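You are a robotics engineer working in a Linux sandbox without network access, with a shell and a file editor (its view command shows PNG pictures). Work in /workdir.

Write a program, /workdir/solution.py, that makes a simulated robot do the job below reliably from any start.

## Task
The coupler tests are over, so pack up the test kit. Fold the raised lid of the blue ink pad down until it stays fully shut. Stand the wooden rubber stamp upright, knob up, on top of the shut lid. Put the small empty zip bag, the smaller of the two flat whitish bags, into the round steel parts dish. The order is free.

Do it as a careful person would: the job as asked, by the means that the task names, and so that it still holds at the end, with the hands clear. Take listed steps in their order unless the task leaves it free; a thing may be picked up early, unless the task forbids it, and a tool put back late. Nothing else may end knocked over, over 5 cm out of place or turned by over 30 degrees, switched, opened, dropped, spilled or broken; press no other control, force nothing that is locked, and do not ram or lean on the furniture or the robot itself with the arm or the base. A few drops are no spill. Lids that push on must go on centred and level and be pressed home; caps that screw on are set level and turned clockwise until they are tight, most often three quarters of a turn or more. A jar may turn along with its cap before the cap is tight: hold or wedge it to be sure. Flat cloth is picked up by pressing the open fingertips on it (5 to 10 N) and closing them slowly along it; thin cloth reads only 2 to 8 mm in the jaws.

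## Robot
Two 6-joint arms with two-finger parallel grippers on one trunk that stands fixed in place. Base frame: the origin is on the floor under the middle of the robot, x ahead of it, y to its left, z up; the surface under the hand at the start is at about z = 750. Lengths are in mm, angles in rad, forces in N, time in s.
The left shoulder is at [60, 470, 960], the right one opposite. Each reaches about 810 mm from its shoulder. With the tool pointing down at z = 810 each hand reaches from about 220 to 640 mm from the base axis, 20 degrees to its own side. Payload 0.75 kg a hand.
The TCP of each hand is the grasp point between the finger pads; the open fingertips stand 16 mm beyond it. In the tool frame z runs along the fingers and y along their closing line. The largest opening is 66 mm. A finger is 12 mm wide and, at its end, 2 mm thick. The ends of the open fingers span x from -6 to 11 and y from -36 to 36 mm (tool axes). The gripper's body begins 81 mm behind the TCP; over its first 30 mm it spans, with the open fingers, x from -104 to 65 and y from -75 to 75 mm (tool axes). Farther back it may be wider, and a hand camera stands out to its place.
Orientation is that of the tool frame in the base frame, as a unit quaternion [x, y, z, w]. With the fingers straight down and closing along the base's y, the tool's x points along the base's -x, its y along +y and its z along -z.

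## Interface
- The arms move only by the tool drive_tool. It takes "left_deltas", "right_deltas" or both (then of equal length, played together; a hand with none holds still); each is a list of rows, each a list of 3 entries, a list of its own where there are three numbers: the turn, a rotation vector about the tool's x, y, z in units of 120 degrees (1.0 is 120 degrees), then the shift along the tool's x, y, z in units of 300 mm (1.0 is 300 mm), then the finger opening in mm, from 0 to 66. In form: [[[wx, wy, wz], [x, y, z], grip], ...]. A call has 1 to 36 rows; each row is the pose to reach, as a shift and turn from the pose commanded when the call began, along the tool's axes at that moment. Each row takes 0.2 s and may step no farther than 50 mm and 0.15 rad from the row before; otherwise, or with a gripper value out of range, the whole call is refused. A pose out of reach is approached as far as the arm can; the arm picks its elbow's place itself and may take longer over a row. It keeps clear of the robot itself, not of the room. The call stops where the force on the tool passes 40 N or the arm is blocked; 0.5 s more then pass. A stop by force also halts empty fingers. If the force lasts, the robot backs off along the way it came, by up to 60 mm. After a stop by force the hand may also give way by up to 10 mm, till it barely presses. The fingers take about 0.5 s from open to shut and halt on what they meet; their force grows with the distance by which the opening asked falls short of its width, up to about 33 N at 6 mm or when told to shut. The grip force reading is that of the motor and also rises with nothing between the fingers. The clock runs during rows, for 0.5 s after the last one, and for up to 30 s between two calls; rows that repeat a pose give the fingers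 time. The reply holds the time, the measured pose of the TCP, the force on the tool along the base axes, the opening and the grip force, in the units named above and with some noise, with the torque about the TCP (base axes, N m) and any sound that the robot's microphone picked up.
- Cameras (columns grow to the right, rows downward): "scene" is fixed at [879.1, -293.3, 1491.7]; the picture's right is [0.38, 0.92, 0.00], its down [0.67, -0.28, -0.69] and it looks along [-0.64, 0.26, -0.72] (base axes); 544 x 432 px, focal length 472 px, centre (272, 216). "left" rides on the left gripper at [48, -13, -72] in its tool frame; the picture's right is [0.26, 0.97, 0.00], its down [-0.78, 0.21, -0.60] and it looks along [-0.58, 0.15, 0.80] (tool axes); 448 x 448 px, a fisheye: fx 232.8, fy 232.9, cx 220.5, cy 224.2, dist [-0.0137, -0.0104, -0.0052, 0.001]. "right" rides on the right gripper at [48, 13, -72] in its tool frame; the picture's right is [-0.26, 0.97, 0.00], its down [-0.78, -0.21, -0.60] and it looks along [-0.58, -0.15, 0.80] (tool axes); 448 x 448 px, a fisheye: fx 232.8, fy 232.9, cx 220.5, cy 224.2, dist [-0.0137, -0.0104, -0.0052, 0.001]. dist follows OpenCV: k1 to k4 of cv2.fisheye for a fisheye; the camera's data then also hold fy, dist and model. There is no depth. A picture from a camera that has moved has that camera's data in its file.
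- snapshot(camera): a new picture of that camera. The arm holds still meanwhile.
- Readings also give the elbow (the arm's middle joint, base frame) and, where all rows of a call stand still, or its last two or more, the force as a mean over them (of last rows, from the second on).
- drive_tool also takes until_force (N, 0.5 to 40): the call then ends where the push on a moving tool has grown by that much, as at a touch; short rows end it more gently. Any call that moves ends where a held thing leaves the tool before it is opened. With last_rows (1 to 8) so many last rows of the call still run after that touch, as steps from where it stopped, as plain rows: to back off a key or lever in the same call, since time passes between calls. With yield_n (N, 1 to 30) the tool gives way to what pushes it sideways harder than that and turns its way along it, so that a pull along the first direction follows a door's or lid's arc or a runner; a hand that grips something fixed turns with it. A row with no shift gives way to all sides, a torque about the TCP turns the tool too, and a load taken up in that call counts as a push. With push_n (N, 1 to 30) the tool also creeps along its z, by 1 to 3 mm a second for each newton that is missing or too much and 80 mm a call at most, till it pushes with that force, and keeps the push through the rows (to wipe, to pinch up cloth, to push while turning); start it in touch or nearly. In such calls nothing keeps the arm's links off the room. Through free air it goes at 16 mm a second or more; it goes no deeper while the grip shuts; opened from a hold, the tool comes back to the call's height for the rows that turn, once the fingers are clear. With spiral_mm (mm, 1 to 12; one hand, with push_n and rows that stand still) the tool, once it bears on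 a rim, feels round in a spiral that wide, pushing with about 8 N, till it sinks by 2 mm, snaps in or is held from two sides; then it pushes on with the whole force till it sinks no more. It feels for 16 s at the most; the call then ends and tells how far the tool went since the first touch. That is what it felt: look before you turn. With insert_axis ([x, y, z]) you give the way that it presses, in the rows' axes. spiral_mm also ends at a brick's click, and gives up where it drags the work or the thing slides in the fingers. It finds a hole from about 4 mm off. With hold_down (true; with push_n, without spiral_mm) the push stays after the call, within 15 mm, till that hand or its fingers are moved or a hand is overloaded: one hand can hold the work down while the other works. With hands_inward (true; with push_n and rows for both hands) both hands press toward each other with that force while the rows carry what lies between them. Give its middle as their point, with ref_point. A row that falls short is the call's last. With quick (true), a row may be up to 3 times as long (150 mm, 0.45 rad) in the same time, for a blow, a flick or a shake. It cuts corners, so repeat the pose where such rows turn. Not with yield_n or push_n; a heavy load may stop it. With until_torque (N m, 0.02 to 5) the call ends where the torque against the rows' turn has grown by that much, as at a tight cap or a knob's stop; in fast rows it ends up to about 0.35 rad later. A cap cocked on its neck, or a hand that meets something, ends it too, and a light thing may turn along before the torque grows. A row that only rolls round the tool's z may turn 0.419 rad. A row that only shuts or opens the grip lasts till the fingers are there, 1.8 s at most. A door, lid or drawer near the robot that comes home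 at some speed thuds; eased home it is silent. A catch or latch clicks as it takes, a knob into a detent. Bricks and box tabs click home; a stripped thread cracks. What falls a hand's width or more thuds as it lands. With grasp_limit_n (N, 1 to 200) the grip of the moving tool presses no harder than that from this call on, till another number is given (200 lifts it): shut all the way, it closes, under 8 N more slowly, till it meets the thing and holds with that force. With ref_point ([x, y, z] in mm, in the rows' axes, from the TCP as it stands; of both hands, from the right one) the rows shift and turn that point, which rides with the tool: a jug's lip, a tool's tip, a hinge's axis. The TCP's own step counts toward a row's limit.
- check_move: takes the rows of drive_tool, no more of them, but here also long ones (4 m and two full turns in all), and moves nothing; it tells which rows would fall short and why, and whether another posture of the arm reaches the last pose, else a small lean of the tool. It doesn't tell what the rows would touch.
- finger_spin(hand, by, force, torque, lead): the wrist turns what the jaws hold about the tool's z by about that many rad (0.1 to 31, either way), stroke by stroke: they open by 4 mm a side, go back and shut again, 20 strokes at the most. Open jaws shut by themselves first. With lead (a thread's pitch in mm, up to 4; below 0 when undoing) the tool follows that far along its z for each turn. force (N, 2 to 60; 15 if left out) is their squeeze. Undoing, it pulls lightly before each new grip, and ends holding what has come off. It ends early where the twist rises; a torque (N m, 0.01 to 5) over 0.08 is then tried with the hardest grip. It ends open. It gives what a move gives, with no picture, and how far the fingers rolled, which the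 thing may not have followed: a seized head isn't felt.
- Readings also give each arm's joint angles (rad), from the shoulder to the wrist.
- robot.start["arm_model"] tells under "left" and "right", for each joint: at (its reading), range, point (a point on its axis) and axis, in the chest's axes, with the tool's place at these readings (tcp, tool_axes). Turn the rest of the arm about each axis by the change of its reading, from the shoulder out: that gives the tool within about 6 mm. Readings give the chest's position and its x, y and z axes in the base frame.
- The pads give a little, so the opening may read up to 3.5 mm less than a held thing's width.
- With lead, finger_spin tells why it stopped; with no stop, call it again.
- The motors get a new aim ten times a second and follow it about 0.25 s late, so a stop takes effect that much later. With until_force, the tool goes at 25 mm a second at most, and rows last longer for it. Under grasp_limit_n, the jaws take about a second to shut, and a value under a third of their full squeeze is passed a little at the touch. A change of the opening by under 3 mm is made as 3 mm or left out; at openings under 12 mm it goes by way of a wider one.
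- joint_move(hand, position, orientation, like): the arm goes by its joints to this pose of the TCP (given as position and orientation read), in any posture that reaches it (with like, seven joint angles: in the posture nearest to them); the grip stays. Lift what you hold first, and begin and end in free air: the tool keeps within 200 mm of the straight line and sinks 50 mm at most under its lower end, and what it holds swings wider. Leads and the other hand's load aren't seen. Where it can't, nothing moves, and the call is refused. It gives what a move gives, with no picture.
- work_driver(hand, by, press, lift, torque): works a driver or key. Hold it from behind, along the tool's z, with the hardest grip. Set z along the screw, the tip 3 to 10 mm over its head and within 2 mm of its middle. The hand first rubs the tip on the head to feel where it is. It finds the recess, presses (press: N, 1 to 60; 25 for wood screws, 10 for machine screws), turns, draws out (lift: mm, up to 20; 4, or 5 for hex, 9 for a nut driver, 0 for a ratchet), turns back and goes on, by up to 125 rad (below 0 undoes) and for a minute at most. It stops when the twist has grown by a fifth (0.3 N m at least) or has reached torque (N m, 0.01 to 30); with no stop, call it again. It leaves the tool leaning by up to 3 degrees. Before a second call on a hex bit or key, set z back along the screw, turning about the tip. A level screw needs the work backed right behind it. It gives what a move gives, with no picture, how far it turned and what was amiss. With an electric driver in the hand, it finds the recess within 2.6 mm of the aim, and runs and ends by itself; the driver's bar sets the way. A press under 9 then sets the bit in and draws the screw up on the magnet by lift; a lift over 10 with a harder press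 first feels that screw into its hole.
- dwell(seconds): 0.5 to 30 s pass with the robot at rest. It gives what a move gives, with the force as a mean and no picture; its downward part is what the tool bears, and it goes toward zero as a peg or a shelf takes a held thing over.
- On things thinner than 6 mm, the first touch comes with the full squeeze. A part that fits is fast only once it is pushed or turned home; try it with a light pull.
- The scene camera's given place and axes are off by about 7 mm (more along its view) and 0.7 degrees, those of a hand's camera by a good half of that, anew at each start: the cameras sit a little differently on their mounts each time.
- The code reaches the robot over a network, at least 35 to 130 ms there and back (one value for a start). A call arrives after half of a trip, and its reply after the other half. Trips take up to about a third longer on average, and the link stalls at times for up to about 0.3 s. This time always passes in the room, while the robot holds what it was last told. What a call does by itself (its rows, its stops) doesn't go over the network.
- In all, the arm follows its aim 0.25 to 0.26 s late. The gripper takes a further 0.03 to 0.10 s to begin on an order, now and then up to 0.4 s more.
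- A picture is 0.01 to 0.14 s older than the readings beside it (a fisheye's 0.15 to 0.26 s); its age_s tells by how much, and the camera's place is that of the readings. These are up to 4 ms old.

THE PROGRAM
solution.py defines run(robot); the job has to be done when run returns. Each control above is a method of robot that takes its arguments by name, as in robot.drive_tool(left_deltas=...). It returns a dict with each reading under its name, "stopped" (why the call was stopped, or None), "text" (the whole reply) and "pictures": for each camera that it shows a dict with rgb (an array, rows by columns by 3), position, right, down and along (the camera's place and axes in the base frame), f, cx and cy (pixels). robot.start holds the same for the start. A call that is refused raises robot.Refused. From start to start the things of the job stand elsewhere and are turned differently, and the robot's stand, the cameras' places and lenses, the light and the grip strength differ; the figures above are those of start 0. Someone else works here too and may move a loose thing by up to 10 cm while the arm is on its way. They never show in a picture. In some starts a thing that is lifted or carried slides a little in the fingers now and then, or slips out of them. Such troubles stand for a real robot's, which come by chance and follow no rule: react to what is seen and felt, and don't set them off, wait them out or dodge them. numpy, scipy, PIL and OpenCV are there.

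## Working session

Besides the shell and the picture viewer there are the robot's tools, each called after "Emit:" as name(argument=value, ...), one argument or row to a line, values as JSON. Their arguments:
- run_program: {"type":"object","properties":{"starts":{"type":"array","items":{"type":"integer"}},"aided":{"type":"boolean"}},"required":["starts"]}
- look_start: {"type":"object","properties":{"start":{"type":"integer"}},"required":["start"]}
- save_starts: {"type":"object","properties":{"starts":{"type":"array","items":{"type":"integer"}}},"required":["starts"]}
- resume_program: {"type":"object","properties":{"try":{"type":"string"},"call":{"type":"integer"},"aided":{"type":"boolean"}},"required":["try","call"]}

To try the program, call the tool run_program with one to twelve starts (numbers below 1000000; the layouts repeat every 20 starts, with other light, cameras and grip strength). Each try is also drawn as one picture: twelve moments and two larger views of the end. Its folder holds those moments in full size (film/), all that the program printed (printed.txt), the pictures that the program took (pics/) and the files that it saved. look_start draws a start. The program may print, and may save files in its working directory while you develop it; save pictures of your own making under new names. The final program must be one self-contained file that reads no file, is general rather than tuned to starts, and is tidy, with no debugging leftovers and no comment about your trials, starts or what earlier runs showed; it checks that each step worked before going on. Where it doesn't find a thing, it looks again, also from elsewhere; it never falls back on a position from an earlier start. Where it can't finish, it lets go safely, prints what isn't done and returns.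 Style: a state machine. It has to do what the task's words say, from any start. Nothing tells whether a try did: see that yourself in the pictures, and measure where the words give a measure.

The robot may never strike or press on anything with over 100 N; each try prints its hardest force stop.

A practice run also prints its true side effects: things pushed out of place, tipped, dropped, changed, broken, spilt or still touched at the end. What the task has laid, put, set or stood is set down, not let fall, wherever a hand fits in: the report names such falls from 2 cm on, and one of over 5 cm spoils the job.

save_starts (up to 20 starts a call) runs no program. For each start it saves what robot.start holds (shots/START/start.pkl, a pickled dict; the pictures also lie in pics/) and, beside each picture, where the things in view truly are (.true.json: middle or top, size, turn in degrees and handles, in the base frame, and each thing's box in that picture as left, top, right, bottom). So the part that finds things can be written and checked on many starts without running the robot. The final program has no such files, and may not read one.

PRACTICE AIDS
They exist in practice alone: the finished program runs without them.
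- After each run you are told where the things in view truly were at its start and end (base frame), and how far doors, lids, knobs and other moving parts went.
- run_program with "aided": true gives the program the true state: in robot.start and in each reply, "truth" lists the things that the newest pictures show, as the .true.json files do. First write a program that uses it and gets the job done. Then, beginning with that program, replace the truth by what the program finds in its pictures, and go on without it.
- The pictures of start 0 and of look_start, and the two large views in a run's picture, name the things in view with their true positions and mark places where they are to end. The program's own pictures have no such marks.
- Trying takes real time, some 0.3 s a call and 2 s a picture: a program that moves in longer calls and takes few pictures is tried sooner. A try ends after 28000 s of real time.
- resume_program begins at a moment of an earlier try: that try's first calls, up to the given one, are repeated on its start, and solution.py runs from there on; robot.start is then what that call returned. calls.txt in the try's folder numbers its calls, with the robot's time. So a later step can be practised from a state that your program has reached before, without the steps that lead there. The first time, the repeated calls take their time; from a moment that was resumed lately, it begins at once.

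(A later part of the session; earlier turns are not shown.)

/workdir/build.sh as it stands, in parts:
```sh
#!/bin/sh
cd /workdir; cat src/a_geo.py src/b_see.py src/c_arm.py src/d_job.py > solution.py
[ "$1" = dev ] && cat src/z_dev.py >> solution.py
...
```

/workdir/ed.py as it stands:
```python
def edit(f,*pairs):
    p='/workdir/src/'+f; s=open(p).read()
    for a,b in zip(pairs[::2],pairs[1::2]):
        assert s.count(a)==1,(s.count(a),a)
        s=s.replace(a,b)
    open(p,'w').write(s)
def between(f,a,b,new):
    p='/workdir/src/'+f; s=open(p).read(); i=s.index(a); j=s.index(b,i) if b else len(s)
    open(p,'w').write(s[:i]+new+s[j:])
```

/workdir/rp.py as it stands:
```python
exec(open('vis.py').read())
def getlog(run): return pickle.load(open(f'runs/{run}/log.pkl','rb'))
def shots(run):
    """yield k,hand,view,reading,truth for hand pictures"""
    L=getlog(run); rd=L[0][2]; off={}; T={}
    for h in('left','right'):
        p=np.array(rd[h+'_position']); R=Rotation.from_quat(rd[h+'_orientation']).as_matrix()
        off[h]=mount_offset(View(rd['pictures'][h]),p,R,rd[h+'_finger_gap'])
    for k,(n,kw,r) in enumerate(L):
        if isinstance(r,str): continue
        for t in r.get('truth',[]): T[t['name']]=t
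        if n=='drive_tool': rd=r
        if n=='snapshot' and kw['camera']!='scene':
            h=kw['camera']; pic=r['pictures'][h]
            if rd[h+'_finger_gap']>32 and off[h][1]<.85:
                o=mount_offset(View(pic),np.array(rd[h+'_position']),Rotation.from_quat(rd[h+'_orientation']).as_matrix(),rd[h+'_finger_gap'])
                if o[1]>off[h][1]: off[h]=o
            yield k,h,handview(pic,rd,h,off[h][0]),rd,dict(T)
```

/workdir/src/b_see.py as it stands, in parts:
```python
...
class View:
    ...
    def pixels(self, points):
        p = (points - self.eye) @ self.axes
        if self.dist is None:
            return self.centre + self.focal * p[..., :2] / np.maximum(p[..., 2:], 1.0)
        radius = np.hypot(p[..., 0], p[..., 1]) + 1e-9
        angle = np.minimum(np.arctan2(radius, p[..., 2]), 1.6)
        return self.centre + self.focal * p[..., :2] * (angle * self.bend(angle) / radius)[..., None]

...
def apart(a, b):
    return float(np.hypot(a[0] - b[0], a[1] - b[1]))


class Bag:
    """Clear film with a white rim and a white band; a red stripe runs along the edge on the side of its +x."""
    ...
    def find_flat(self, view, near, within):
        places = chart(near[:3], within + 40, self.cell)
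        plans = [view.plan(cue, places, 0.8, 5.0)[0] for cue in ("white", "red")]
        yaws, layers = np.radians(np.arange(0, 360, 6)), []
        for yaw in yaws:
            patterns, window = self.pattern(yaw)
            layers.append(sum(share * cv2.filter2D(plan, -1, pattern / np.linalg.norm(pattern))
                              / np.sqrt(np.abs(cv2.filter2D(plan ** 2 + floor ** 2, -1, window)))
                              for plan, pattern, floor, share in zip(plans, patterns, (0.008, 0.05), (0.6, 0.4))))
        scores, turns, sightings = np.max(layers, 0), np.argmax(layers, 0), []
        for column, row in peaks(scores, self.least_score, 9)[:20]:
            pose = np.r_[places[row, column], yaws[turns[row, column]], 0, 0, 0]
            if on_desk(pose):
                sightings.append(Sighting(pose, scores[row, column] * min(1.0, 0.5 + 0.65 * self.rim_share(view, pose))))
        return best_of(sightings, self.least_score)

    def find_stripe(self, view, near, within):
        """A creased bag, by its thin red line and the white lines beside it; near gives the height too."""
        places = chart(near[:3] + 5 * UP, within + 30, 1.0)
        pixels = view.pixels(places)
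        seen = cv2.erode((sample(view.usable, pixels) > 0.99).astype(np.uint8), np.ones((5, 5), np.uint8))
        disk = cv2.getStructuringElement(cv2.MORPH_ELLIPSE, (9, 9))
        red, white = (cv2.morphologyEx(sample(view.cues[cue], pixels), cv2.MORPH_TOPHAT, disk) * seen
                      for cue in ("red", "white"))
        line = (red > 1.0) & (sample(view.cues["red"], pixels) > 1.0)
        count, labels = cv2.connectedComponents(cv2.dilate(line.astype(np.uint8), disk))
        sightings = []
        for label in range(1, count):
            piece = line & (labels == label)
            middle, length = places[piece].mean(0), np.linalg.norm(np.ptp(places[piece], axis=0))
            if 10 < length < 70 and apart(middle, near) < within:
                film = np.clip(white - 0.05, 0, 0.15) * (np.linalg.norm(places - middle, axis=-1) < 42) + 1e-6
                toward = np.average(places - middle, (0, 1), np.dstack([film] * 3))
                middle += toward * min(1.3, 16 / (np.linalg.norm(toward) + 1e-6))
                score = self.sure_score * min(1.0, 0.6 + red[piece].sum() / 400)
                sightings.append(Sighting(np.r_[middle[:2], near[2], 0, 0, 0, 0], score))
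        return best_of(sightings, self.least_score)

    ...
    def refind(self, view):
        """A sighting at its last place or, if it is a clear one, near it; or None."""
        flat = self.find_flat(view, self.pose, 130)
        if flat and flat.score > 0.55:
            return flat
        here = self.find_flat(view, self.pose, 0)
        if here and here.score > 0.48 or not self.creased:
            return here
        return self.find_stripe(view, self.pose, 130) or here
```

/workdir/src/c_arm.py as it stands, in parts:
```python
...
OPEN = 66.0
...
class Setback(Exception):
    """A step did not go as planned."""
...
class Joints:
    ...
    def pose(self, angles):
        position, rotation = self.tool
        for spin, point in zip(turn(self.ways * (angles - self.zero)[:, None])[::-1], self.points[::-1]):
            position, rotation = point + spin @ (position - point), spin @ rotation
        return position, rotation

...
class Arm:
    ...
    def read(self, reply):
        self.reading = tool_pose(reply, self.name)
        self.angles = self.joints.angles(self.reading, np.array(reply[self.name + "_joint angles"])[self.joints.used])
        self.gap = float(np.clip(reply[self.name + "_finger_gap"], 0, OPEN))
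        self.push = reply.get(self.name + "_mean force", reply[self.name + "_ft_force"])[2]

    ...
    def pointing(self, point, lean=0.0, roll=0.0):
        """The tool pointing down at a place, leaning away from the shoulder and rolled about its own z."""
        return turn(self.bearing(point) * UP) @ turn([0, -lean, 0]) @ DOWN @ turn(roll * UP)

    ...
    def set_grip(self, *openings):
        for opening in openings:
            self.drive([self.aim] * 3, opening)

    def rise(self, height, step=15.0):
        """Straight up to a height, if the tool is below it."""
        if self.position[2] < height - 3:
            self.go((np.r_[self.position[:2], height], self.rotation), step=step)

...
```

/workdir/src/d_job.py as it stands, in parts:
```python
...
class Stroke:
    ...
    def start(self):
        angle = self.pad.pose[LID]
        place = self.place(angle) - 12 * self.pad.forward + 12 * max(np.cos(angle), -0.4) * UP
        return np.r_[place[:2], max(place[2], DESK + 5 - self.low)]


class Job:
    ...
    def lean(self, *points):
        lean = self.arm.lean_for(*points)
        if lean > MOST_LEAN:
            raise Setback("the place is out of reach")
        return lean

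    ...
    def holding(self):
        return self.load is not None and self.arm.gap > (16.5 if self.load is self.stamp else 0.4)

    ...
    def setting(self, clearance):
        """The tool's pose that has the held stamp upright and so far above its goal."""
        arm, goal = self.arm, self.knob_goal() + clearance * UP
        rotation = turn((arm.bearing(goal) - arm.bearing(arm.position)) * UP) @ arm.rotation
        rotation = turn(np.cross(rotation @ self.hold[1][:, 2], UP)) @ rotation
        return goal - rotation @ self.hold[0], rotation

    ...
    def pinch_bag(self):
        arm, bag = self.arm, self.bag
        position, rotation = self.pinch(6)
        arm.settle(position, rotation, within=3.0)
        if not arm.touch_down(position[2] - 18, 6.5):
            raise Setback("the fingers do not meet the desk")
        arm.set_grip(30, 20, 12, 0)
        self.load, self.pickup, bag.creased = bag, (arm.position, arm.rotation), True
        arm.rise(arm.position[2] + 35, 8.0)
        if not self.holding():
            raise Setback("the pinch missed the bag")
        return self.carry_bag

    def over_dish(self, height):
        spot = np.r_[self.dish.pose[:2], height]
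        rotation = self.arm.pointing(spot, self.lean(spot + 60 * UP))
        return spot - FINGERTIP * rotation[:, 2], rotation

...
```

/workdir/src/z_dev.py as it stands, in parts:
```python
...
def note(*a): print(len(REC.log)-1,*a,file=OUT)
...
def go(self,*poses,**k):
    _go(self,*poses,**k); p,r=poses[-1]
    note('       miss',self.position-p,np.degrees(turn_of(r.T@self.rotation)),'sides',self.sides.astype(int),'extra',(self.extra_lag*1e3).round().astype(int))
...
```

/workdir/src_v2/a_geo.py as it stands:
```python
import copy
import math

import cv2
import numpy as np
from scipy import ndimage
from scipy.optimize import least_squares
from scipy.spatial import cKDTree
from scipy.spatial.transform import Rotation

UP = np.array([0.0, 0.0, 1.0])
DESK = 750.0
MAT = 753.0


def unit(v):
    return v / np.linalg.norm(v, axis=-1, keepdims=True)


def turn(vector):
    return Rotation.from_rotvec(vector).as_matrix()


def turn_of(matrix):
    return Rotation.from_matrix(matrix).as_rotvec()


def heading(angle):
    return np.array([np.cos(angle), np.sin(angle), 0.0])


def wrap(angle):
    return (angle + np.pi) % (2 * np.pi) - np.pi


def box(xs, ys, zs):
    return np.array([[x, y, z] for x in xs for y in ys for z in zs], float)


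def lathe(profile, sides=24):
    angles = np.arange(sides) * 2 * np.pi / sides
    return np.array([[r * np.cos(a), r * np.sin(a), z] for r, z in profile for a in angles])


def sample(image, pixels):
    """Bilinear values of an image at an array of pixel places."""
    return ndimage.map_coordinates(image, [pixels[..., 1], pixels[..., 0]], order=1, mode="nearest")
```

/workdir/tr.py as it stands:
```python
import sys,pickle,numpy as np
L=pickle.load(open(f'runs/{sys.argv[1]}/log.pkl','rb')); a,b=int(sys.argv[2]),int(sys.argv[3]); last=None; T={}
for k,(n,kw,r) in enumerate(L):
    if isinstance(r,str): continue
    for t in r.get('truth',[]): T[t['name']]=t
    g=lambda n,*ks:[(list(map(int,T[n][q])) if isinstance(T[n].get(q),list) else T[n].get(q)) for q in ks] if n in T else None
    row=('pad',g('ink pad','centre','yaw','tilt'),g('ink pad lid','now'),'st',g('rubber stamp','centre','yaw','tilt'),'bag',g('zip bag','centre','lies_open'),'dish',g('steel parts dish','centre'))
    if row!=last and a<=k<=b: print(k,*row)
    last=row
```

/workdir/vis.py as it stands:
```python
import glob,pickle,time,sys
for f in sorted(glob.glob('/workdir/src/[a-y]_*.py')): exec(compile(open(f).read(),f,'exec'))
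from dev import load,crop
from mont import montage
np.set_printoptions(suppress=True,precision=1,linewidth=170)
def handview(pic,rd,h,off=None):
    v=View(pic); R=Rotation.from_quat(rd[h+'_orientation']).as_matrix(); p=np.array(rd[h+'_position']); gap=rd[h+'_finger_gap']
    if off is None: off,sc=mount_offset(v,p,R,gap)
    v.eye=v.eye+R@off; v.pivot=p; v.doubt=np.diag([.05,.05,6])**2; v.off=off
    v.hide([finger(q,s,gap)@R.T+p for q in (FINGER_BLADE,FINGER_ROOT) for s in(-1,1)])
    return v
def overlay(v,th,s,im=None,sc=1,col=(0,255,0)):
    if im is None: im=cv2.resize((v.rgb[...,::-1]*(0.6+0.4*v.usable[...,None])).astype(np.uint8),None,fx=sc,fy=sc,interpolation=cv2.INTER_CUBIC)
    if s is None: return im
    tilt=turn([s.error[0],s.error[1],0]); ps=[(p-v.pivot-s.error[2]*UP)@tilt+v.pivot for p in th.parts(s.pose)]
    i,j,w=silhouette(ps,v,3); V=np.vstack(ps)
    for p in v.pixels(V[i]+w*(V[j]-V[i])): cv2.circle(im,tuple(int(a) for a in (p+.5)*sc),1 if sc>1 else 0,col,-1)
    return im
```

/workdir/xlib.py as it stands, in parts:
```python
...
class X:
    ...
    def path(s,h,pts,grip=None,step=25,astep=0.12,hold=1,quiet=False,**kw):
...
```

View /tmp/m.png

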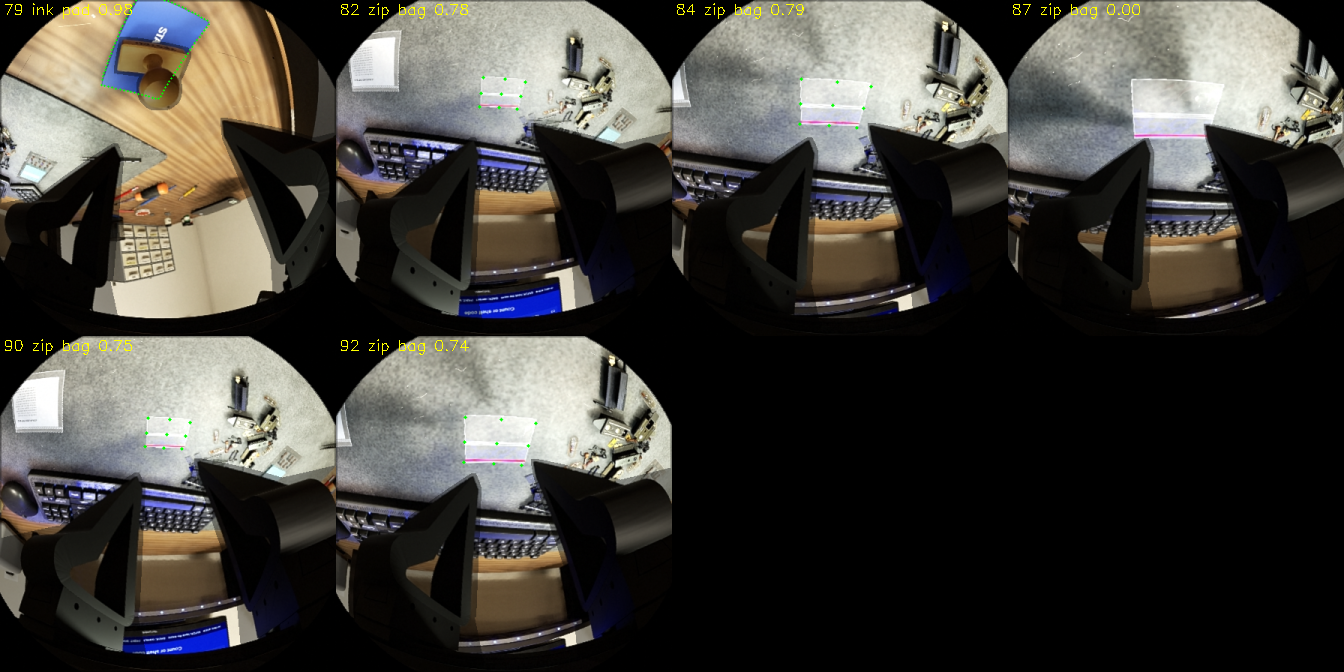

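```bash
cd /workdir && cat > t32.py <<'E'
exec(open('rp.py').read())
import os
b=Bag(); rows=[]; tiles=[]
src=open('src/b_see.py').read()
for run in sys.argv[1:]:
    L=getlog(run)
    for k,h,v,rd,T in shots(run):
        if 'zip bag' not in T or rd[h+'_finger_gap']<30: continue
        c=np.array(T['zip bag']['centre'])
        if apart(v.pivot,c)>260: continue
        allS=[]
        _b=best_of
        def grab(s,least=0): allS.extend(s); return _b(s,least)
        best_of=grab; s=b.find_stripe(v,np.r_[c[:2],753 if c[2]<760 else 764],200); best_of=_b
        print(run,k,T['zip bag'].get('lies_open'),[(round(x.score,2),int(apart(x.pose,c))) for x in allS],flush=True)
        for x in allS:
            if apart(x.pose,c)>35:
                p=v.pixels(x.pose[:3]).astype(int); im=v.rgb[...,::-1].astype(np.uint8).copy(); cv2.circle(im,tuple(map(int,p)),14,(0,255,0),1); tiles.append(cv2.resize(im,(300,300)))
if tiles:
    tiles=tiles[::max(1,len(tiles)//12)][:12]; tiles+= [tiles[0]*0]*(-len(tiles)%4)
    cv2.imwrite('/tmp/m.png',np.vstack([np.hstack(tiles[i:i+4]) for i in range(0,len(tiles),4)]))
E
python3 t32.py 016_start29 016_start30 016_start31 014_start27 014_start22 014_start18 014_start24
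```

```text
016_start29 75 1.0 [(0.62, 16)]
016_start29 77 1.0 [(0.62, 21)]
016_start29 79 1.0 [(0.62, 14)]
016_start29 93 0.97 [(0.62, 13)]
016_start29 95 0.97 [(0.62, 19)]
016_start29 97 0.97 [(0.62, 14)]
016_start29 100 0.97 [(0.62, 14)]
016_start29 102 0.97 [(0.62, 17)]
016_start29 104 0.97 [(0.62, 13)]
016_start29 107 0.97 [(0.62, 13)]
016_start29 109 0.97 [(0.62, 18)]
016_start29 111 0.97 [(0.62, 15)]
016_start29 114 0.97 [(0.62, 12)]
016_start29 116 0.97 [(0.62, 18)]
016_start29 118 0.97 [(0.62, 15)]
016_start29 121 0.97 [(0.62, 12)]
016_start29 123 0.97 [(0.62, 17)]
016_start29 125 0.97 [(0.62, 13)]
016_start29 128 0.97 [(0.62, 11)]
016_start29 130 0.97 [(0.62, 18)]
016_start30 44 1.0 []
016_start30 46 1.0 [(np.float32(0.4), 198)]
016_start30 48 1.0 []
016_start30 50 1.0 []
016_start30 77 1.0 [(0.62, 18)]
016_start30 79 1.0 [(0.62, 18), (np.float32(0.45), 96)]
016_start30 82 1.0 [(0.62, 7)]
016_start30 110 0.65 [(np.float32(0.38), 118), (np.float32(0.45), 110), (np.float32(0.4), 78), (0.62, 13)]
016_start31 73 1.0 [(0.62, 3)]
016_start31 75 1.0 [(0.62, 10)]
016_start31 79 1.0 [(0.62, 5)]
016_start31 110 0.72 [(0.62, 6)]
014_start27 78 1.0 [(0.62, 14)]
014_start27 80 1.0 [(0.62, 13)]
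014_start27 83 1.0 [(0.62, 9)]
014_start27 111 0.65 [(0.62, 16)]
014_start22 69 1.0 [(np.float32(0.57), 16)]
014_start22 85 1.0 [(0.62, 8)]
014_start22 87 1.0 [(0.62, 10)]
014_start22 92 1.0 [(0.62, 8)]
014_start22 121 0.57 [(0.62, 9)]
014_start18 72 1.0 [(0.62, 10)]
014_start18 74 1.0 [(0.62, 8)]
014_start18 78 1.0 [(0.62, 9)]
014_start18 106 0.58 [(0.62, 4)]
014_start24 71 1.0 [(0.62, 6)]
014_start24 73 1.0 [(0.62, 7)]
014_start24 76 1.0 [(0.62, 7)]
014_start24 108 0.6 [(0.62, 7)]
```

```bash
cd /workdir && cat > /tmp/e3.py <<'E'
import sys; sys.path.insert(0,'/workdir')
from ed import *
edit('b_see.py',
'''                film = np.clip(white - 0.05, 0, 0.15) * (np.linalg.norm(places - middle, axis=-1) < 42) + 1e-6
                toward = np.average(places - middle, (0, 1), np.dstack([film] * 3))
                middle += toward * min(1.3, 16 / (np.linalg.norm(toward) + 1e-6))
''','''                around = np.linalg.norm(places - middle, axis=-1) < 42
                film = np.clip(white[around] - np.percentile(white[around], 85), 0, 0.15)
                middle += 17 * unit(film @ (places[around] - middle) + 1e-6)
''',
'''        return best_of(sightings, self.least_score)

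    def search(self, view, thorough=False):
        middle = np.array([480.0, -150.0, MAT])
        flat = self.find_flat(view, middle, 380)
        return best_of([flat, self.find_stripe(view, middle, 380)]) if self.creased else flat
''','''        return best_of(sightings, self.least_score + 0.06)

    def search(self, view, thorough=False):
        middle = np.array([480.0, -150.0, MAT])
        flat = self.find_flat(view, middle, 380)
        return best_of([flat, self.find_stripe(view, middle, 380)]) if self.creased or thorough else flat
''',
'''        here = self.find_flat(view, self.pose, 0)
        if here and here.score > 0.48 or not self.creased:
            return here
        return self.find_stripe(view, self.pose, 130) or here''','''        here = self.find_flat(view, self.pose, 0)
        if here and here.score > 0.48:
            return here
        return self.find_stripe(view, self.pose, 130) or here''')
edit('d_job.py','''        arm.set_grip(30, 20, 12, 0)
        self.load, self.pickup, bag.creased = bag, (arm.position, arm.rotation), True
''','''        self.load, self.pickup, bag.creased = bag, (arm.position, arm.rotation), True
        arm.set_grip(30, 20, 12, 0)
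''')
E
python3 /tmp/e3.py; python3 t32.py 016_start29 016_start30 016_start31 014_start27 014_start22 014_start18 014_start24 | sed 's/np.float32//g' | awk '{printf "%s;", $0} END{print ""}' | sed 's/01._start//g'
```

```text
29 75 1.0 [(0.62, 18)];29 77 1.0 [(0.62, 26)];29 79 1.0 [(0.62, 15)];29 93 0.97 [(0.62, 3)];29 95 0.97 [(0.62, 22)];29 97 0.97 [(0.62, 12)];29 100 0.97 [(0.62, 3)];29 102 0.97 [(0.62, 19)];29 104 0.97 [(0.62, 10)];29 107 0.97 [(0.62, 6)];29 109 0.97 [(0.62, 21)];29 111 0.97 [(0.62, 14)];29 114 0.97 [(0.62, 3)];29 116 0.97 [(0.62, 21)];29 118 0.97 [(0.62, 13)];29 121 0.97 [(0.62, 3)];29 123 0.97 [(0.62, 20)];29 125 0.97 [(0.62, 8)];29 128 0.97 [(0.62, 2)];29 130 0.97 [(0.62, 20)];30 44 1.0 [];30 46 1.0 [((0.4), 206)];30 48 1.0 [];30 50 1.0 [];30 77 1.0 [(0.62, 15)];30 79 1.0 [(0.62, 22), ((0.45), 98)];30 82 1.0 [(0.62, 7)];30 110 0.65 [((0.38), 123), ((0.45), 123), ((0.4), 78), (0.62, 10)];31 73 1.0 [(0.62, 3)];31 75 1.0 [(0.62, 9)];31 79 1.0 [(0.62, 3)];31 110 0.72 [(0.62, 5)];27 78 1.0 [(0.62, 12)];27 80 1.0 [(0.62, 7)];27 83 1.0 [(0.62, 5)];27 111 0.65 [(0.62, 8)];22 69 1.0 [((0.57), 17)];22 85 1.0 [(0.62, 4)];22 87 1.0 [(0.62, 7)];22 92 1.0 [(0.62, 5)];22 121 0.57 [(0.62, 7)];18 72 1.0 [(0.62, 14)];18 74 1.0 [(0.62, 10)];18 78 1.0 [(0.62, 11)];18 106 0.58 [(0.62, 1)];24 71 1.0 [(0.62, 7)];24 73 1.0 [(0.62, 8)];24 76 1.0 [(0.62, 8)];24 108 0.6 [(0.62, 7)];
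```

```bash
cd /workdir && cat > /tmp/e4.py <<'E'
import sys; sys.path.insert(0,'/workdir')
from ed import *
edit('b_see.py',
'''                around = np.linalg.norm(places - middle, axis=-1) < 42
                film = np.clip(white[around] - np.percentile(white[around], 85), 0, 0.15)
                middle += 17 * unit(film @ (places[around] - middle) + 1e-6)
''','''                along = np.linalg.svd(places[piece] - middle, full_matrices=False)[2][0]
                beside = (np.abs((places - middle) @ along) < length / 2) & (seen > 0)

                def film(way):
                    strip = beside & (np.abs((places - middle) @ way - 14) < 9)
                    return np.minimum(white[strip], 0.25).mean() + 0.3 * np.median(light[strip]) if strip.sum() > 40 else 0

                middle = middle + 16 * max((side * np.cross(UP, along) for side in (-1, 1)), key=film)
''',
'''        red, white = (cv2.morphologyEx(sample(view.cues[cue], pixels), cv2.MORPH_TOPHAT, disk) * seen
                      for cue in ("red", "white"))
        line = (red > 1.0) & (sample(view.cues["red"], pixels) > 1.0)
''','''        redness, light = (sample(view.cues[cue], pixels) for cue in ("red", "white"))
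        red, white = (cv2.morphologyEx(plan, cv2.MORPH_TOPHAT, disk) * seen for plan in (redness, light))
        line = (red > 1.0) & (redness > 1.0)
''')
E
python3 /tmp/e4.py; python3 t32.py 016_start29 016_start30 016_start31 014_start27 014_start22 014_start18 014_start24 014_start16 014_start17 014_start19 014_start21 014_start23 014_start25| sed 's/np.float32//g' | awk '{printf "%s;", $0} END{print ""}' | sed 's/01._start//g; s/0.62, //g'
```

```text
29 75 1.0 [(2)];29 77 1.0 [(1)];29 79 1.0 [(1)];29 93 0.97 [(3)];29 95 0.97 [(3)];29 97 0.97 [(3)];29 100 0.97 [(3)];29 102 0.97 [(3)];29 104 0.97 [(4)];29 107 0.97 [(3)];29 109 0.97 [(3)];29 111 0.97 [(4)];29 114 0.97 [(3)];29 116 0.97 [(3)];29 118 0.97 [(3)];29 121 0.97 [(4)];29 123 0.97 [(3)];29 125 0.97 [(4)];29 128 0.97 [(3)];29 130 0.97 [(3)];30 44 1.0 [];30 46 1.0 [((0.4), 190)];30 48 1.0 [];30 50 1.0 [];30 77 1.0 [(7)];30 79 1.0 [(4), ((0.45), 98)];30 82 1.0 [(4)];30 110 0.65 [((0.38), 112), ((0.45), 98), ((0.4), 64), (7)];31 73 1.0 [(1)];31 75 1.0 [(3)];31 79 1.0 [(1)];31 110 0.72 [(3)];27 78 1.0 [(14)];27 80 1.0 [(9)];27 83 1.0 [(7)];27 111 0.65 [(16)];22 69 1.0 [((0.57), 12)];22 85 1.0 [(5)];22 87 1.0 [(4)];22 92 1.0 [(12)];22 121 0.57 [(9)];18 72 1.0 [(9)];18 74 1.0 [(6)];18 78 1.0 [(6)];18 106 0.58 [(0)];24 71 1.0 [(7)];24 73 1.0 [(7)];24 76 1.0 [(7)];24 108 0.6 [(1)];16 71 1.0 [(11)];16 73 1.0 [(9)];16 76 1.0 [(10)];16 105 0.59 [(4)];17 49 1.0 [];17 51 1.0 [];17 53 1.0 [((0.43), 211)];17 76 1.0 [(2)];17 78 1.0 [(2), ((0.47), 80)];17 81 1.0 [(4), ((0.55), 78), ((0.44), 136)];17 107 0.59 [(9), ((0.41), 90)];19 78 1.0 [];19 80 1.0 [];19 97 1.0 [(9)];19 99 1.0 [(6)];19 102 1.0 [(6)];19 130 0.72 [(4), ((0.39), 61), ((0.39), 74)];21 71 1.0 [(5)];21 73 1.0 [(3)];21 78 1.0 [(9), ((0.41), 96)];21 111 0.7 [(6)];23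 69 1.0 [(1)];23 71 1.0 [(2)];23 75 1.0 [(4)];23 102 0.58 [(8), ((0.44), 92)];25 79 1.0 [(3)];25 81 1.0 [(2)];25 84 1.0 [(4)];25 112 0.54 [(10)];
```

```bash
cd /workdir && cat > /tmp/e5.py <<'E'
import sys; sys.path.insert(0,'/workdir')
from ed import *
edit('b_see.py','self.find_stripe(view, self.pose, 130) or here','self.find_stripe(view, self.pose, 130 if self.creased else 35) or here')
edit('d_job.py','''        return self.load is not None and self.arm.gap > (16.5 if self.load is self.stamp else 0.4)''',
'''        least, most = (16.5, 31.0) if self.load is self.stamp else (0.4, 8.0)
        return self.load is not None and least < self.arm.gap < most''')
E
python3 /tmp/e5.py
cat > src/zz_fault.py <<'E'
# ---- fault injection (practice only)
def inject(name,f):
    old=getattr(Job,name); st={'n':0}
    @functools.wraps(old)
    def g(self):
        st['n']+=1
        if st['n']==1:
            rng=np.random.default_rng(int(abs(self.robot.start['right_position'][0]*1000)))
            note('** fault',name); f(self,rng); raise Setback('injected')
        return old(self)
    setattr(Job,name,g)
def topple(job,rng):
    a=job.arm; p,r=a.position,a.rotation
    ax=r@job.hold[1][:,0]*rng.choice([-1,1]); spin=turn(rng.uniform(-1.5,1.5)*UP); ax=spin@ax
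    q=np.r_[p[:2],DESK+72]
    a.go((p,spin@r),(q,turn(ax*np.radians(32))@spin@r),step=10.)
    a.set_grip(OPEN,OPEN); a.rise(DESK+130); a.set_grip(15)
def drop_stamp(job,rng):
    a=job.arm; p,r=job.setting(14); d=apart(p,a.position); f=1-min(1,rng.uniform(15,90)/d)
    a.go((a.position+f*(p+12*UP-a.position),r),step=22.); a.set_grip(OPEN); a.rise(DESK+140); a.set_grip(15)
def drop_bag(job,rng):
    a=job.arm; p,r=job.over_dish(job.dish.height+45); d=apart(p,a.position); f=rng.uniform(0.1,1-100/d); q=a.position+f*(p-a.position)
    a.go((q,a.pointing(q,job.lean(q),rng.uniform(-1,1))),step=22.); a.set_grip(50,50); a.set_grip(0)
if 'topple' in FAULT: inject('carry_stamp',topple)
if 'stamp' in FAULT: inject('carry_stamp',drop_stamp)
if 'bag' in FAULT: inject('carry_bag',drop_bag)
E
cat > build.sh <<'E'
#!/bin/sh
cd /workdir; cat src/a_geo.py src/b_see.py src/c_arm.py src/d_job.py > solution.py
[ "$1" = dev ] && cat src/z_dev.py >> solution.py
[ -n "$2" ] && echo "FAULT='$2'" >> solution.py && cat src/zz_fault.py >> solution.py
python3 -c "import solution" && wc -l solution.py
E
./build.sh dev "topple bag"
```

```text
1505 solution.py
```

Emit:
run_program(
  starts=[32,33,34],
  aided=true,
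)

```text
start 32: the program ran to its end; ended at 313 s after 159 calls; force stops 0; side effects: rubber stamp tipped; picture: runs/022_start32/film.png
truly, at the start (base frame, mm): ink pad lid middle [323.0, 67.0, 790.0], turned to 110.5 degrees (shut 0.0, open 178.0); rubber stamp middle [399.0, -16.0, 788.0], turned 45.0 degrees; ink pad middle [269.0, 56.0, 757.0], turned -78.0 degrees; zip bag middle [613.0, -102.0, 754.0], its own corners [[586.0, -79.0, 753.0], [594.0, -131.0, 754.0], [639.0, -124.0, 754.0], [632.0, -72.0, 753.0]], 100% lying open; dish top [340.0, -270.0, 764.0], turned -156.0 degrees; sprue offcut middle [328.0, -262.0, 765.0], turned -121.0 degrees; steel parts dish middle [340.0, -270.0, 771.0], turned -156.0 degrees; sprue offcut middle [354.0, -277.0, 765.0], turned -136.0 degrees; tweezers middle [503.0, 234.0, 757.0], turned -58.0 degrees; tweezers leg middle [505.0, 239.0, 757.0], turned to -0.0 degrees (shut 0.0, open 5.0); scratched height gauge middle [545.0, 19.0, 759.0], turned 180.0 degrees; black height gauge middle [529.0, -38.0, 763.0], turned -154.0 degrees; plain shank coupler middle [567.0, 9.0, 754.0], turned -169.0 degrees; studded height gauge middle [566.0, -16.0, 759.0], turned -82.0 degrees; grey height gauge middle [586.0, 26.0, 760.0], turned -53.0 degrees; trip pin coupler middle [552.0, -33.0, 756.0], turned 93.0 degrees
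truly, at the end (base frame, mm): ink pad lid middle [269.0, 55.0, 766.0], turned to -0.0 degrees (shut 0.0, open 178.0); rubber stamp middle [312.0, -16.0, 764.0], turned 90.0 degrees; ink pad middle [269.0, 55.0, 757.0], turned -78.0 degrees; zip bag middle [603.0, -68.0, 753.0], its own corners [[576.0, -46.0, 753.0], [584.0, -97.0, 753.0], [630.0, -90.0, 753.0], [621.0, -38.0, 753.0]], 100% lying open; dish top [340.0, -270.0, 764.0], turned -156.0 degrees; steel parts dish middle [340.0, -270.0, 771.0], turned -156.0 degrees; sprue offcut middle [328.0, -262.0, 765.0], turned -121.0 degrees; model shunter middle [510.0, -535.0, 794.0], turned -90.0 degrees; tweezers middle [503.0, 234.0, 757.0], turned -58.0 degrees; speed knob middle [621.0, -562.0, 818.0], turned to 0.0 degrees (shut 0.0, open 270.0); tweezers leg middle [505.0, 239.0, 757.0], turned to -0.0 degrees (shut 0.0, open 5.0); cross screwdriver middle [620.0, 410.0, 765.0], turned -4.0 degrees; leaflet bag middle [580.0, -270.0, 753.0], its own corners [[541.0, -228.0, 753.0], [536.0, -306.0, 753.0], [619.0, -312.0, 753.0], [624.0, -234.0, 753.0]], 100% lying open; open wagon middle [510.0, -720.0, 785.0], turned -90.0 degrees; art brush middle [630.0, 480.0, 755.0], turned 7.0 degrees
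truly, parts that move: ink pad lid turns from 0 (shut) to 178 (open) degrees: 110.5 at the start, -0 to 110.5 on the way, -0 at the end; tweezers leg turns from 0 (shut) to 5 (open) degrees: -0 at the start, -0 to -0 on the way, -0 at the end; speed knob turns from 0 (shut) to 270 (open) degrees: 0 at the start, 0 to 0 on the way, 0 at the end
carry_stamp: injected
approach_knob: the right arm was stopped: it fell short
reach_stamp: the right arm was stopped: it fell short
reach_stamp: the right arm was stopped: it fell short
get_clear: the right arm was stopped: it fell short
get_clear: the right arm was stopped: it fell short
get_clear: the right arm was stopped: it fell short
get_clear: the right arm was stopped: it fell short
approach_knob: the left arm was stopped: it fell short
reach_fallen_stamp: the right arm was stopped: it fell short
reach_stamp: the right arm was stopped: it fell short
reach_bag: the right arm was stopped: it fell short
reach_bag: the right arm was stopped: it fell short
reach_bag: the right arm was stopped: it fell short
reach_bag: the right arm was stopped: it fell short
reach_bag: the zip bag has moved
pinch_bag: the pinch missed the bag
pinch_bag: the pinch missed the bag
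Not done: the stamp does not stand on the shut lid; the zip bag is not in the dish

start 33: the program ran to its end; ended at 284 s after 149 calls; force stops 0; side effects: rubber stamp tipped; picture: runs/022_start33/film.png
truly, at the start (base frame, mm): ink pad lid middle [319.0, 158.0, 790.0], turned to 110.5 degrees (shut 0.0, open 178.0); rubber stamp middle [397.0, -80.0, 788.0], turned 149.0 degrees; ink pad middle [294.0, 109.0, 757.0], turned -27.0 degrees; zip bag middle [663.0, -152.0, 754.0], its own corners [[636.0, -129.0, 753.0], [644.0, -181.0, 754.0], [689.0, -174.0, 754.0], [682.0, -123.0, 753.0]], 100% lying open; dish top [369.0, -242.0, 764.0], turned -117.0 degrees; sprue offcut middle [355.0, -244.0, 765.0], turned -82.0 degrees; sprue offcut middle [384.0, -239.0, 765.0], turned -97.0 degrees; steel parts dish middle [369.0, -242.0, 771.0], turned -117.0 degrees; tweezers middle [553.0, 184.0, 757.0], turned -58.0 degrees; tweezers leg middle [555.0, 189.0, 757.0], turned to -0.0 degrees (shut 0.0, open 5.0); black height gauge middle [579.0, -89.0, 763.0], turned -154.0 degrees; scratched height gauge middle [595.0, -31.0, 759.0], turned 180.0 degrees; studded height gauge middle [616.0, -66.0, 759.0], turned -82.0 degrees; grey height gauge middle [636.0, -24.0, 760.0], turned -53.0 degrees; coupler box middle [633.0, 4.0, 754.0], turned -132.0 degrees; plain shank coupler middle [645.0, -58.0, 755.0], turned 84.0 degrees
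truly, at the end (base frame, mm): ink pad lid middle [295.0, 107.0, 766.0], turned to -0.0 degrees (shut 0.0, open 178.0); rubber stamp middle [411.0, -56.0, 764.0], turned 144.0 degrees; ink pad middle [295.0, 107.0, 757.0], turned -27.0 degrees; zip bag middle [353.0, -253.0, 770.0], its own corners [[331.0, -243.0, 766.0], [347.0, -281.0, 773.0], [373.0, -255.0, 764.0], [363.0, -231.0, 768.0]], 53% lying open; dish top [369.0, -242.0, 764.0], turned -117.0 degrees; steel parts dish middle [369.0, -242.0, 771.0], turned -117.0 degrees; model shunter middle [560.0, -585.0, 794.0], turned -90.0 degrees; small screwdriver middle [590.0, 505.0, 754.0], turned 28.0 degrees; tweezers middle [553.0, 184.0, 757.0], turned -58.0 degrees
truly, parts that move: ink pad lid turns from 0 (shut) to 178 (open) degrees: 110.5 at the start, -0 to 110.5 on the way, -0 at the end; tweezers leg turns from 0 (shut) to 5 (open) degrees: -0 at the start, -0 to -0 on the way, -0 at the end; model shunter axle turns from 0 (shut) to 360 (open) degrees: 0 at the start, 0 to 0 on the way, 0 at the end
carry_stamp: injected
reach_fallen_stamp: the fallen stamp is out of reach
reach_fallen_stamp: the fallen stamp is out of reach
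reach_fallen_stamp: the fallen stamp is out of reach
reach_fallen_stamp: the fallen stamp is out of reach
reach_fallen_stamp: the fallen stamp is out of reach
reach_fallen_stamp: the fallen stamp is out of reach
reach_bag: the zip bag has moved
carry_bag: injected
Not done: the stamp does not stand on the shut lid

start 34: the program ran to its end; ended at 365 s after 181 calls; force stops 0; side effects: none; picture: runs/022_start34/film.png
truly, at the start (base frame, mm): ink pad lid middle [270.0, 21.0, 790.0], turned to 110.5 degrees (shut 0.0, open 178.0); rubber stamp middle [377.0, -58.0, 788.0], turned -30.0 degrees; ink pad middle [289.0, 73.0, 757.0], turned 160.0 degrees; zip bag middle [613.0, -102.0, 754.0], its own corners [[586.0, -79.0, 753.0], [594.0, -131.0, 754.0], [639.0, -124.0, 754.0], [632.0, -72.0, 753.0]], 100% lying open; dish top [285.0, -202.0, 764.0], turned 58.0 degrees; sprue offcut middle [299.0, -202.0, 765.0], turned 93.0 degrees; steel parts dish middle [285.0, -202.0, 771.0], turned 58.0 degrees; tweezers middle [503.0, 234.0, 757.0], turned -58.0 degrees; sprue offcut middle [270.0, -204.0, 765.0], turned 78.0 degrees; tweezers leg middle [505.0, 239.0, 757.0], turned to -0.0 degrees (shut 0.0, open 5.0); scratched height gauge middle [545.0, 19.0, 759.0], turned 180.0 degrees; grey height gauge middle [586.0, 26.0, 760.0], turned -53.0 degrees; black height gauge middle [529.0, -38.0, 763.0], turned -154.0 degrees; leaflet bag middle [580.0, -270.0, 753.0], its own corners [[541.0, -228.0, 753.0], [536.0, -306.0, 753.0], [619.0, -312.0, 753.0], [624.0, -234.0, 753.0]], 100% lying open; studded height gauge middle [566.0, -16.0, 759.0], turned -82.0 degrees; blister pack middle [643.0, 119.0, 756.0], turned -96.0 degrees
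truly, at the end (base frame, mm): ink pad lid middle [344.0, 136.0, 766.0], turned to -0.0 degrees (shut 0.0, open 178.0); rubber stamp middle [342.0, 135.0, 806.0], turned 45.0 degrees; ink pad middle [344.0, 136.0, 757.0], turned 149.0 degrees; zip bag middle [265.0, -218.0, 770.0], its own corners [[265.0, -195.0, 767.0], [236.0, -229.0, 764.0], [280.0, -239.0, 764.0], [284.0, -203.0, 779.0]], 62% lying open; dish top [285.0, -202.0, 764.0], turned 58.0 degrees; model shunter middle [510.0, -535.0, 794.0], turned -90.0 degrees; sprue offcut middle [299.0, -202.0, 765.0], turned 93.0 degrees; steel parts dish middle [285.0, -202.0, 771.0], turned 58.0 degrees; sprue offcut middle [260.0, -200.0, 765.0], turned 92.0 degrees; tweezers middle [503.0, 234.0, 757.0], turned -58.0 degrees; speed knob middle [621.0, -562.0, 818.0], turned to 0.0 degrees (shut 0.0, open 270.0); open wagon middle [510.0, -720.0, 785.0], turned -90.0 degrees; tweezers leg middle [505.0, 239.0, 757.0], turned to -0.0 degrees (shut 0.0, open 5.0); direction slider middle [601.0, -640.0, 815.0], slid to 18.0 (shut 0.0, open 18.0); cross screwdriver middle [620.0, 410.0, 765.0], turned -4.0 degrees; leaflet bag middle [580.0, -270.0, 753.0], its own corners [[541.0, -228.0, 753.0], [536.0, -306.0, 753.0], [619.0, -312.0, 753.0], [624.0, -234.0, 753.0]], 100% lying open
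truly, parts that move: ink pad lid turns from 0 (shut) to 178 (open) degrees: 110.5 at the start, -0 to 114 on the way, -0 at the end; tweezers leg turns from 0 (shut) to 5 (open) degrees: -0 at the start, -0 to -0 on the way, -0 at the end; speed knob turns from 0 (shut) to 270 (open) degrees: 0 at the start, 0 to 0 on the way, 0 at the end; direction slider slides from 0 (shut) to 18 (open) mm: 18 at the start, 18 to 18 on the way, 18 at the end; keyboard forward arrow key slides from 0 (shut) to 4 (open) mm: -0 at the start, -0 to -0 on the way, -0 at the end; keyboard down arrow key slides from 0 (shut) to 4 (open) mm: -0 at the start, -0 to -0 on the way, -0 at the end; keyboard back arrow key slides from 0 (shut) to 4 (open) mm: -0 at the start, -0 to -0 on the way, -0 at the end; keyboard up arrow key slides from 0 (shut) to 4 (open) mm: -0 at the start, -0 to -0 on the way, -0 at the end
reach_lid: the ink pad is not in sight
reach_lid: the ink pad has moved
carry_stamp: injected
carry_bag: injected
Done.
```

```bash
cd /workdir && grep -A400 "\*\* fault" runs/022_start32/out.txt | cut -c1-250 | grep -v "miss" | head -120; python3 tr.py 022_start32 50 200 | cut -c1-5,50-200 | uniq -f1 | head -30
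```

```text
51 ** fault carry_stamp
52     r 16 [391.3 -10.5 827. ] gap 22.3 F [-19.5 -18.7   2. ]
53     r 3 [391.  -10.5 826.5] gap 66.0 F [-2.4 -2.1  3.8]
54     r 3 [390.8 -10.5 826.8] gap 66.0 F [0.1 0.4 3.8]
55     r 9 [390.5 -11.  884.8] gap 66.0 F [ 0.3  0.3 -7.4]
56     r 3 [390.4 -11.5 884.2] gap 14.9 F [ 1.2  1.3 -6.2]
56 == recover right
56 == get_clear right
57     r 3 [390.5 -11.5 884.6] gap 21.8 F [ 1.5  1.3 -6. ]
58     r 3 [390.5 -11.4 885. ] gap 31.9 F [ 1.3  1.2 -5.5]
59     r 3 [390.6 -11.4 885.4] gap 43.9 F [ 0.9  1.2 -5.2]
60     r 5 [388.9 -13.5 915.5] gap 43.9 F [ 1.   1.7 -7.4]
60 == choose right
60 == search right
60 == reach_stamp right
61     r 19 [386.7 -17.  931.5] gap 65.9 F [-13.6 -20.7  -3.9]
62  > rubber stamp search 0.67 [273.9 -13.4 764.5] [ 89. -90.   0.   0.] err [-2.3  4.6 -3.6]
62  > rubber stamp refind 0.67 [273.9 -13.4 764.5] [ 89. -90.   0.   0.] err [-2.3  4.6 -3.6]
62 == reach_fallen_stamp right
63     r 25 [273.1 -12.7 900. ] gap 65.9 F [0.8 2.5 5.4]
64  > rubber stamp refind 0.77 [288.4  -1.2 764.5] [ 91.3 -90.    0.    0. ] err [ 1.8 -5.5  0.2]
64 == approach_knob right
65     r 11 [257.2  -3.1 817.5] gap 65.9 F [0.6 2.9 4.9]
66  > rubber stamp search 0.59 [301.3  10.2 814. ] [14.7  0.   0.   0. ] err [-3.8 -3.   4.5]
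66  > rubber stamp refind 0.59 [301.3  10.2 814. ] [14.7  0.   0.   0. ] err [-3.8 -3.   4.5]
67     r 36 [248.5  -4.3 810.4] gap 65.9 F [-6.7  2.2  2.4] right hand out of reach, approached as far as the arm can: row 18 (row 18: the arm would meet the robot's body; short by 6.0 mm and 0.052 rad)
67 !! the right arm was stopped: it fell short
67 == recover right
67 == get_clear right
68     r 11 [228.4  -4.6 905.3] gap 65.9 F [ -0.6   0.9 -10.2]
68 == choose right
68 == search right
68 == reach_stamp right
69     r 29 [225.4 -17.  904.9] gap 65.9 F [ 2.6 13.9 -6.3] right hand out of reach, approached as far as the arm can: row 2 (row 2: joint 6 at its end (1 is at the shoulder); short by 13.0 mm and 0.052 rad)
69 !! the right arm was stopped: it fell short
69 == recover right
69 == get_clear right
70     r 4 [223.2 -17.5 925.8] gap 65.9 F [ -0.2   1.1 -10.1]
70 == choose right
70 == search right
70 == reach_stamp right
71     r 28 [ 251.8 -230.6  850.9] gap 65.9 F [ 3.   7.4 -2.2] right hand out of reach, approached as far as the arm can: row 13 (row 13: joint 6 at its end (1 is at the shoulder); short by 41.0 mm and 0.087 rad)
71 !! the right arm was stopped: it fell short
71 == recover right
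71 == get_clear right
72     r 10 [ 252.7 -228.7  855.5] gap 65.9 F [-0.2  2.6 -1.1] right hand out of reach, approached as far as the arm can: row 2 (row 2: the arm can't take that pose from this posture; short by 12.0 mm and 0.0 rad)
72 !! the right arm was stopped: it fell short
72 == recover right
72 == get_clear right
73     r 9 [ 254.7 -225.4  862.2] gap 65.9 F [ 1.6  0.4 -1.1] right hand out of reach, approached as far as the arm can: row 2 (row 2: the arm can't take that pose from this posture; short by 11.0 mm and 0.0 rad)
73 !! the right arm was stopped: it fell short
73 == recover right
73 == get_clear right
74     r 9 [ 256.4 -222.8  869.4] gap 65.9 F [ 0.5  0.7 -1.1] right hand out of reach, approached as far as the arm can: row 2 (row 2: the arm can't take that pose from this posture; short by 13.0 mm and 0.0 rad)
74 !! the right arm was stopped: it fell short
74 == recover right
74 == get_clear right
75     r 8 [ 258.5 -220.   876.8] gap 65.9 F [-0.2  2.4 -2.1] right hand out of reach, approached as far as the arm can: row 2 (row 2: the arm can't take that pose from this posture; short by 11.0 mm and 0.0 rad)
75 !! the right arm was stopped: it fell short
75 == recover right
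75 == get_clear right
76     r 7 [ 260.1 -217.1  925.9] gap 65.9 F [  0.    3.1 -11. ]
76 == choose right
76 == search right
76 == reach_stamp right
77     r 16 [ 276.9 -437.9 1004. ] gap 65.9 F [-8.5  0.1 -5.9]
78     l 24 [298.5  12.4 929.3] gap 65.9 F [-10.8  21.8  -4.8]
79  > rubber stamp search 0.78 [301.3   6.4 764.5] [ 91.1 -90.    0.    0. ] err [ 5.4 -2.9 -2.4]
79  > rubber stamp refind 0.78 [301.3   6.4 764.5] [ 91.1 -90.    0.    0. ] err [ 5.4 -2.9 -2.4]
79 == reach_fallen_stamp left
80     l 22 [302.5   7.6 896.7] gap 65.9 F [ 1.6 -4.5  6.1]
81  > rubber stamp search 0.69 [284.1  -3.6 764.5] [ 92.5 -90.    0.    0. ] err [-2.3  7.1  5.5]
81  > rubber stamp refind 0.69 [284.1  -3.6 764.5] [ 92.5 -90.    0.    0. ] err [-2.3  7.1  5.5]
81 == approach_knob left
82     l 15 [253.   -4.2 810.1] gap 65.9 F [ 1.1 -5.8  5. ] left hand out of reach, approached as far as the arm can: row 15 (row 15: the arm would meet the robot's body; short by 3.0 mm and 0.0 rad)
82 !! the left arm was stopped: it fell short
82 == recover left
82 == get_clear left
83     l 10 [251.6  -1.8 899.4] gap 65.9 F [ 0.6  3.6 -9. ]
83 == choose left
83 == search left
83 == reach_stamp left
84     l 31 [283.3  -3.5 873.6] gap 65.9 F [ 2.  -4.9  6. ]
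85  > rubber stamp search 0.61 [281.1  -2.7 764.5] [ 91.7 -90.    0.    0. ] err [-0.4  1.8  0.8]
85  > rubber stamp refind 0.61 [281.3  -2.4 764.5] [ 91.6 -90.    0.    0. ] err [-0.2  1.7  0.9]
85 == reach_fallen_stamp left
86     l 4 [281.8  -2.1 892.2] gap 65.9 F [-1.6  3.5 -8.8]
87     l 25 [281.  466.5 990.9] gap 65.9 F [ 1.9 -1.3 -8.6]
88     r 36 [ -29.5 -258.8  960.3] gap 65.9 F [-3.7 11.9  0.9] right hand out of reach, approached as far as the arm can: row 25 (row 25: the arm would meet the robot's body; short by 13.0 mm and 0.052 rad)
88 !! the right arm was stopped: it fell short
88 == recover right
88 == get_clear right
88 == choose right
88 == search right
88 == reach_stamp right
89     r 23 [  64.3 -329.4  975.7] gap 65.9 F [-4.1 11.2  3. ] right hand out of reach, approached as far as the arm can: row 7 (row 7: joint 4, 6 at its end (1 is at the shoulder); short by 11.0 mm and 0.052 rad)
89 !! the right arm was stopped: it fell short
89 == recover right
89 == get_clear right
89 == choose right
89 == search right
89 == reach_bag right
90     r 23 [  75.6 -323.3  973. ] gap 35.9 F [-6.1 -6.4 -0.8] right hand out of reach, approached as far as the arm can: row 2 (row 2: joint 4, 6 at its end (1 is at the shoulder); short by 11.0 mm and 0.035 rad)
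90 !! the right arm was stopped: it fell short
90 == recover right
90 == get_clear right
90 == choose right
90 == search right
90 == reach_bag right
91     r 19 [  84.6 -316.9  970.4] gap 35.9 F [-6.8 -8.2 -2.3] right hand out of reach, approached as far as the arm can: row 2 (row 2: joint 4, 6 at its end (1 is at the shoulder); short by 24.0 mm and 0.07 rad)
91 !! the right arm was stopped: it fell short
91 == recover right
91 == get_clear right
91 == choose right
91 == search right
91 == reach_bag right
92     r 19 [ 100.7 -304.   967.4] gap 35.9 F [-6.1 -7.8 -3.1] right hand out of reach, approached as far as the arm can: row 2 (row 2: joint 4, 6 at its end (1 is at the shoulder); short by 12.0 mm and 0.035 rad)
92 !! the right arm was stopped: it fell short
92 == recover right
92 == get_clear right
50 pa, -16, 789], 45.0, 1] bag [[613, -102, 754], 1.0] dish [[340, -270, 771]]
51 pa, -17, 819], 45.0, 1] bag [[613, -102, 754], 1.0] dish [[340, -270, 771]]
52 pa, -23, 821], 95.0, 33] bag [[613, -102, 754], 1.0] dish [[340, -270, 771]]
53 pa, -16, 764], 90.0, 90] bag [[613, -102, 754], 1.0] dish [[340, -270, 771]]
105 p2, -16, 764], 90.0, 90] bag [[613, -102, 753], 1.0] dish [[340, -270, 771]]
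111 p2, -16, 764], 90.0, 90] bag [[612, -102, 753], 1.0] dish [[340, -270, 771]]
114 p2, -16, 764], 90.0, 90] bag [[613, -101, 753], 1.0] dish [[340, -270, 771]]
116 p2, -16, 764], 90.0, 90] bag [[614, -100, 753], 1.0] dish [[340, -270, 771]]
118 p2, -16, 764], 90.0, 90] bag [[615, -100, 753], 1.0] dish [[340, -270, 771]]
119 p2, -16, 764], 90.0, 90] bag [[614, -98, 753], 1.0] dish [[340, -270, 771]]
120 p2, -16, 764], 90.0, 90] bag [[612, -94, 753], 1.0] dish [[340, -270, 771]]
121 p2, -16, 764], 90.0, 90] bag [[610, -92, 753], 1.0] dish [[340, -270, 771]]
122 p2, -16, 764], 90.0, 90] bag [[607, -86, 753], 1.0] dish [[340, -270, 771]]
137 p2, -16, 764], 90.0, 90] bag [[606, -86, 753], 1.0] dish [[340, -270, 771]]
138 p2, -16, 764], 90.0, 90] bag [[606, -87, 753], 1.0] dish [[340, -270, 771]]
141 p2, -16, 764], 90.0, 90] bag [[606, -86, 753], 1.0] dish [[340, -270, 771]]
143 p2, -16, 764], 90.0, 90] bag [[607, -86, 753], 1.0] dish [[340, -270, 771]]
145 p2, -16, 764], 90.0, 90] bag [[609, -85, 753], 1.0] dish [[340, -270, 771]]
147 p2, -16, 764], 90.0, 90] bag [[610, -85, 753], 1.0] dish [[340, -270, 771]]
148 p2, -16, 764], 90.0, 90] bag [[610, -84, 753], 1.0] dish [[340, -270, 771]]
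150 p2, -16, 764], 90.0, 90] bag [[609, -79, 753], 1.0] dish [[340, -270, 771]]
151 p2, -16, 764], 90.0, 90] bag [[607, -75, 753], 1.0] dish [[340, -270, 771]]
152 p2, -16, 764], 90.0, 90] bag [[605, -72, 753], 1.0] dish [[340, -270, 771]]
153 p2, -16, 764], 90.0, 90] bag [[603, -68, 753], 1.0] dish [[340, -270, 771]]
```

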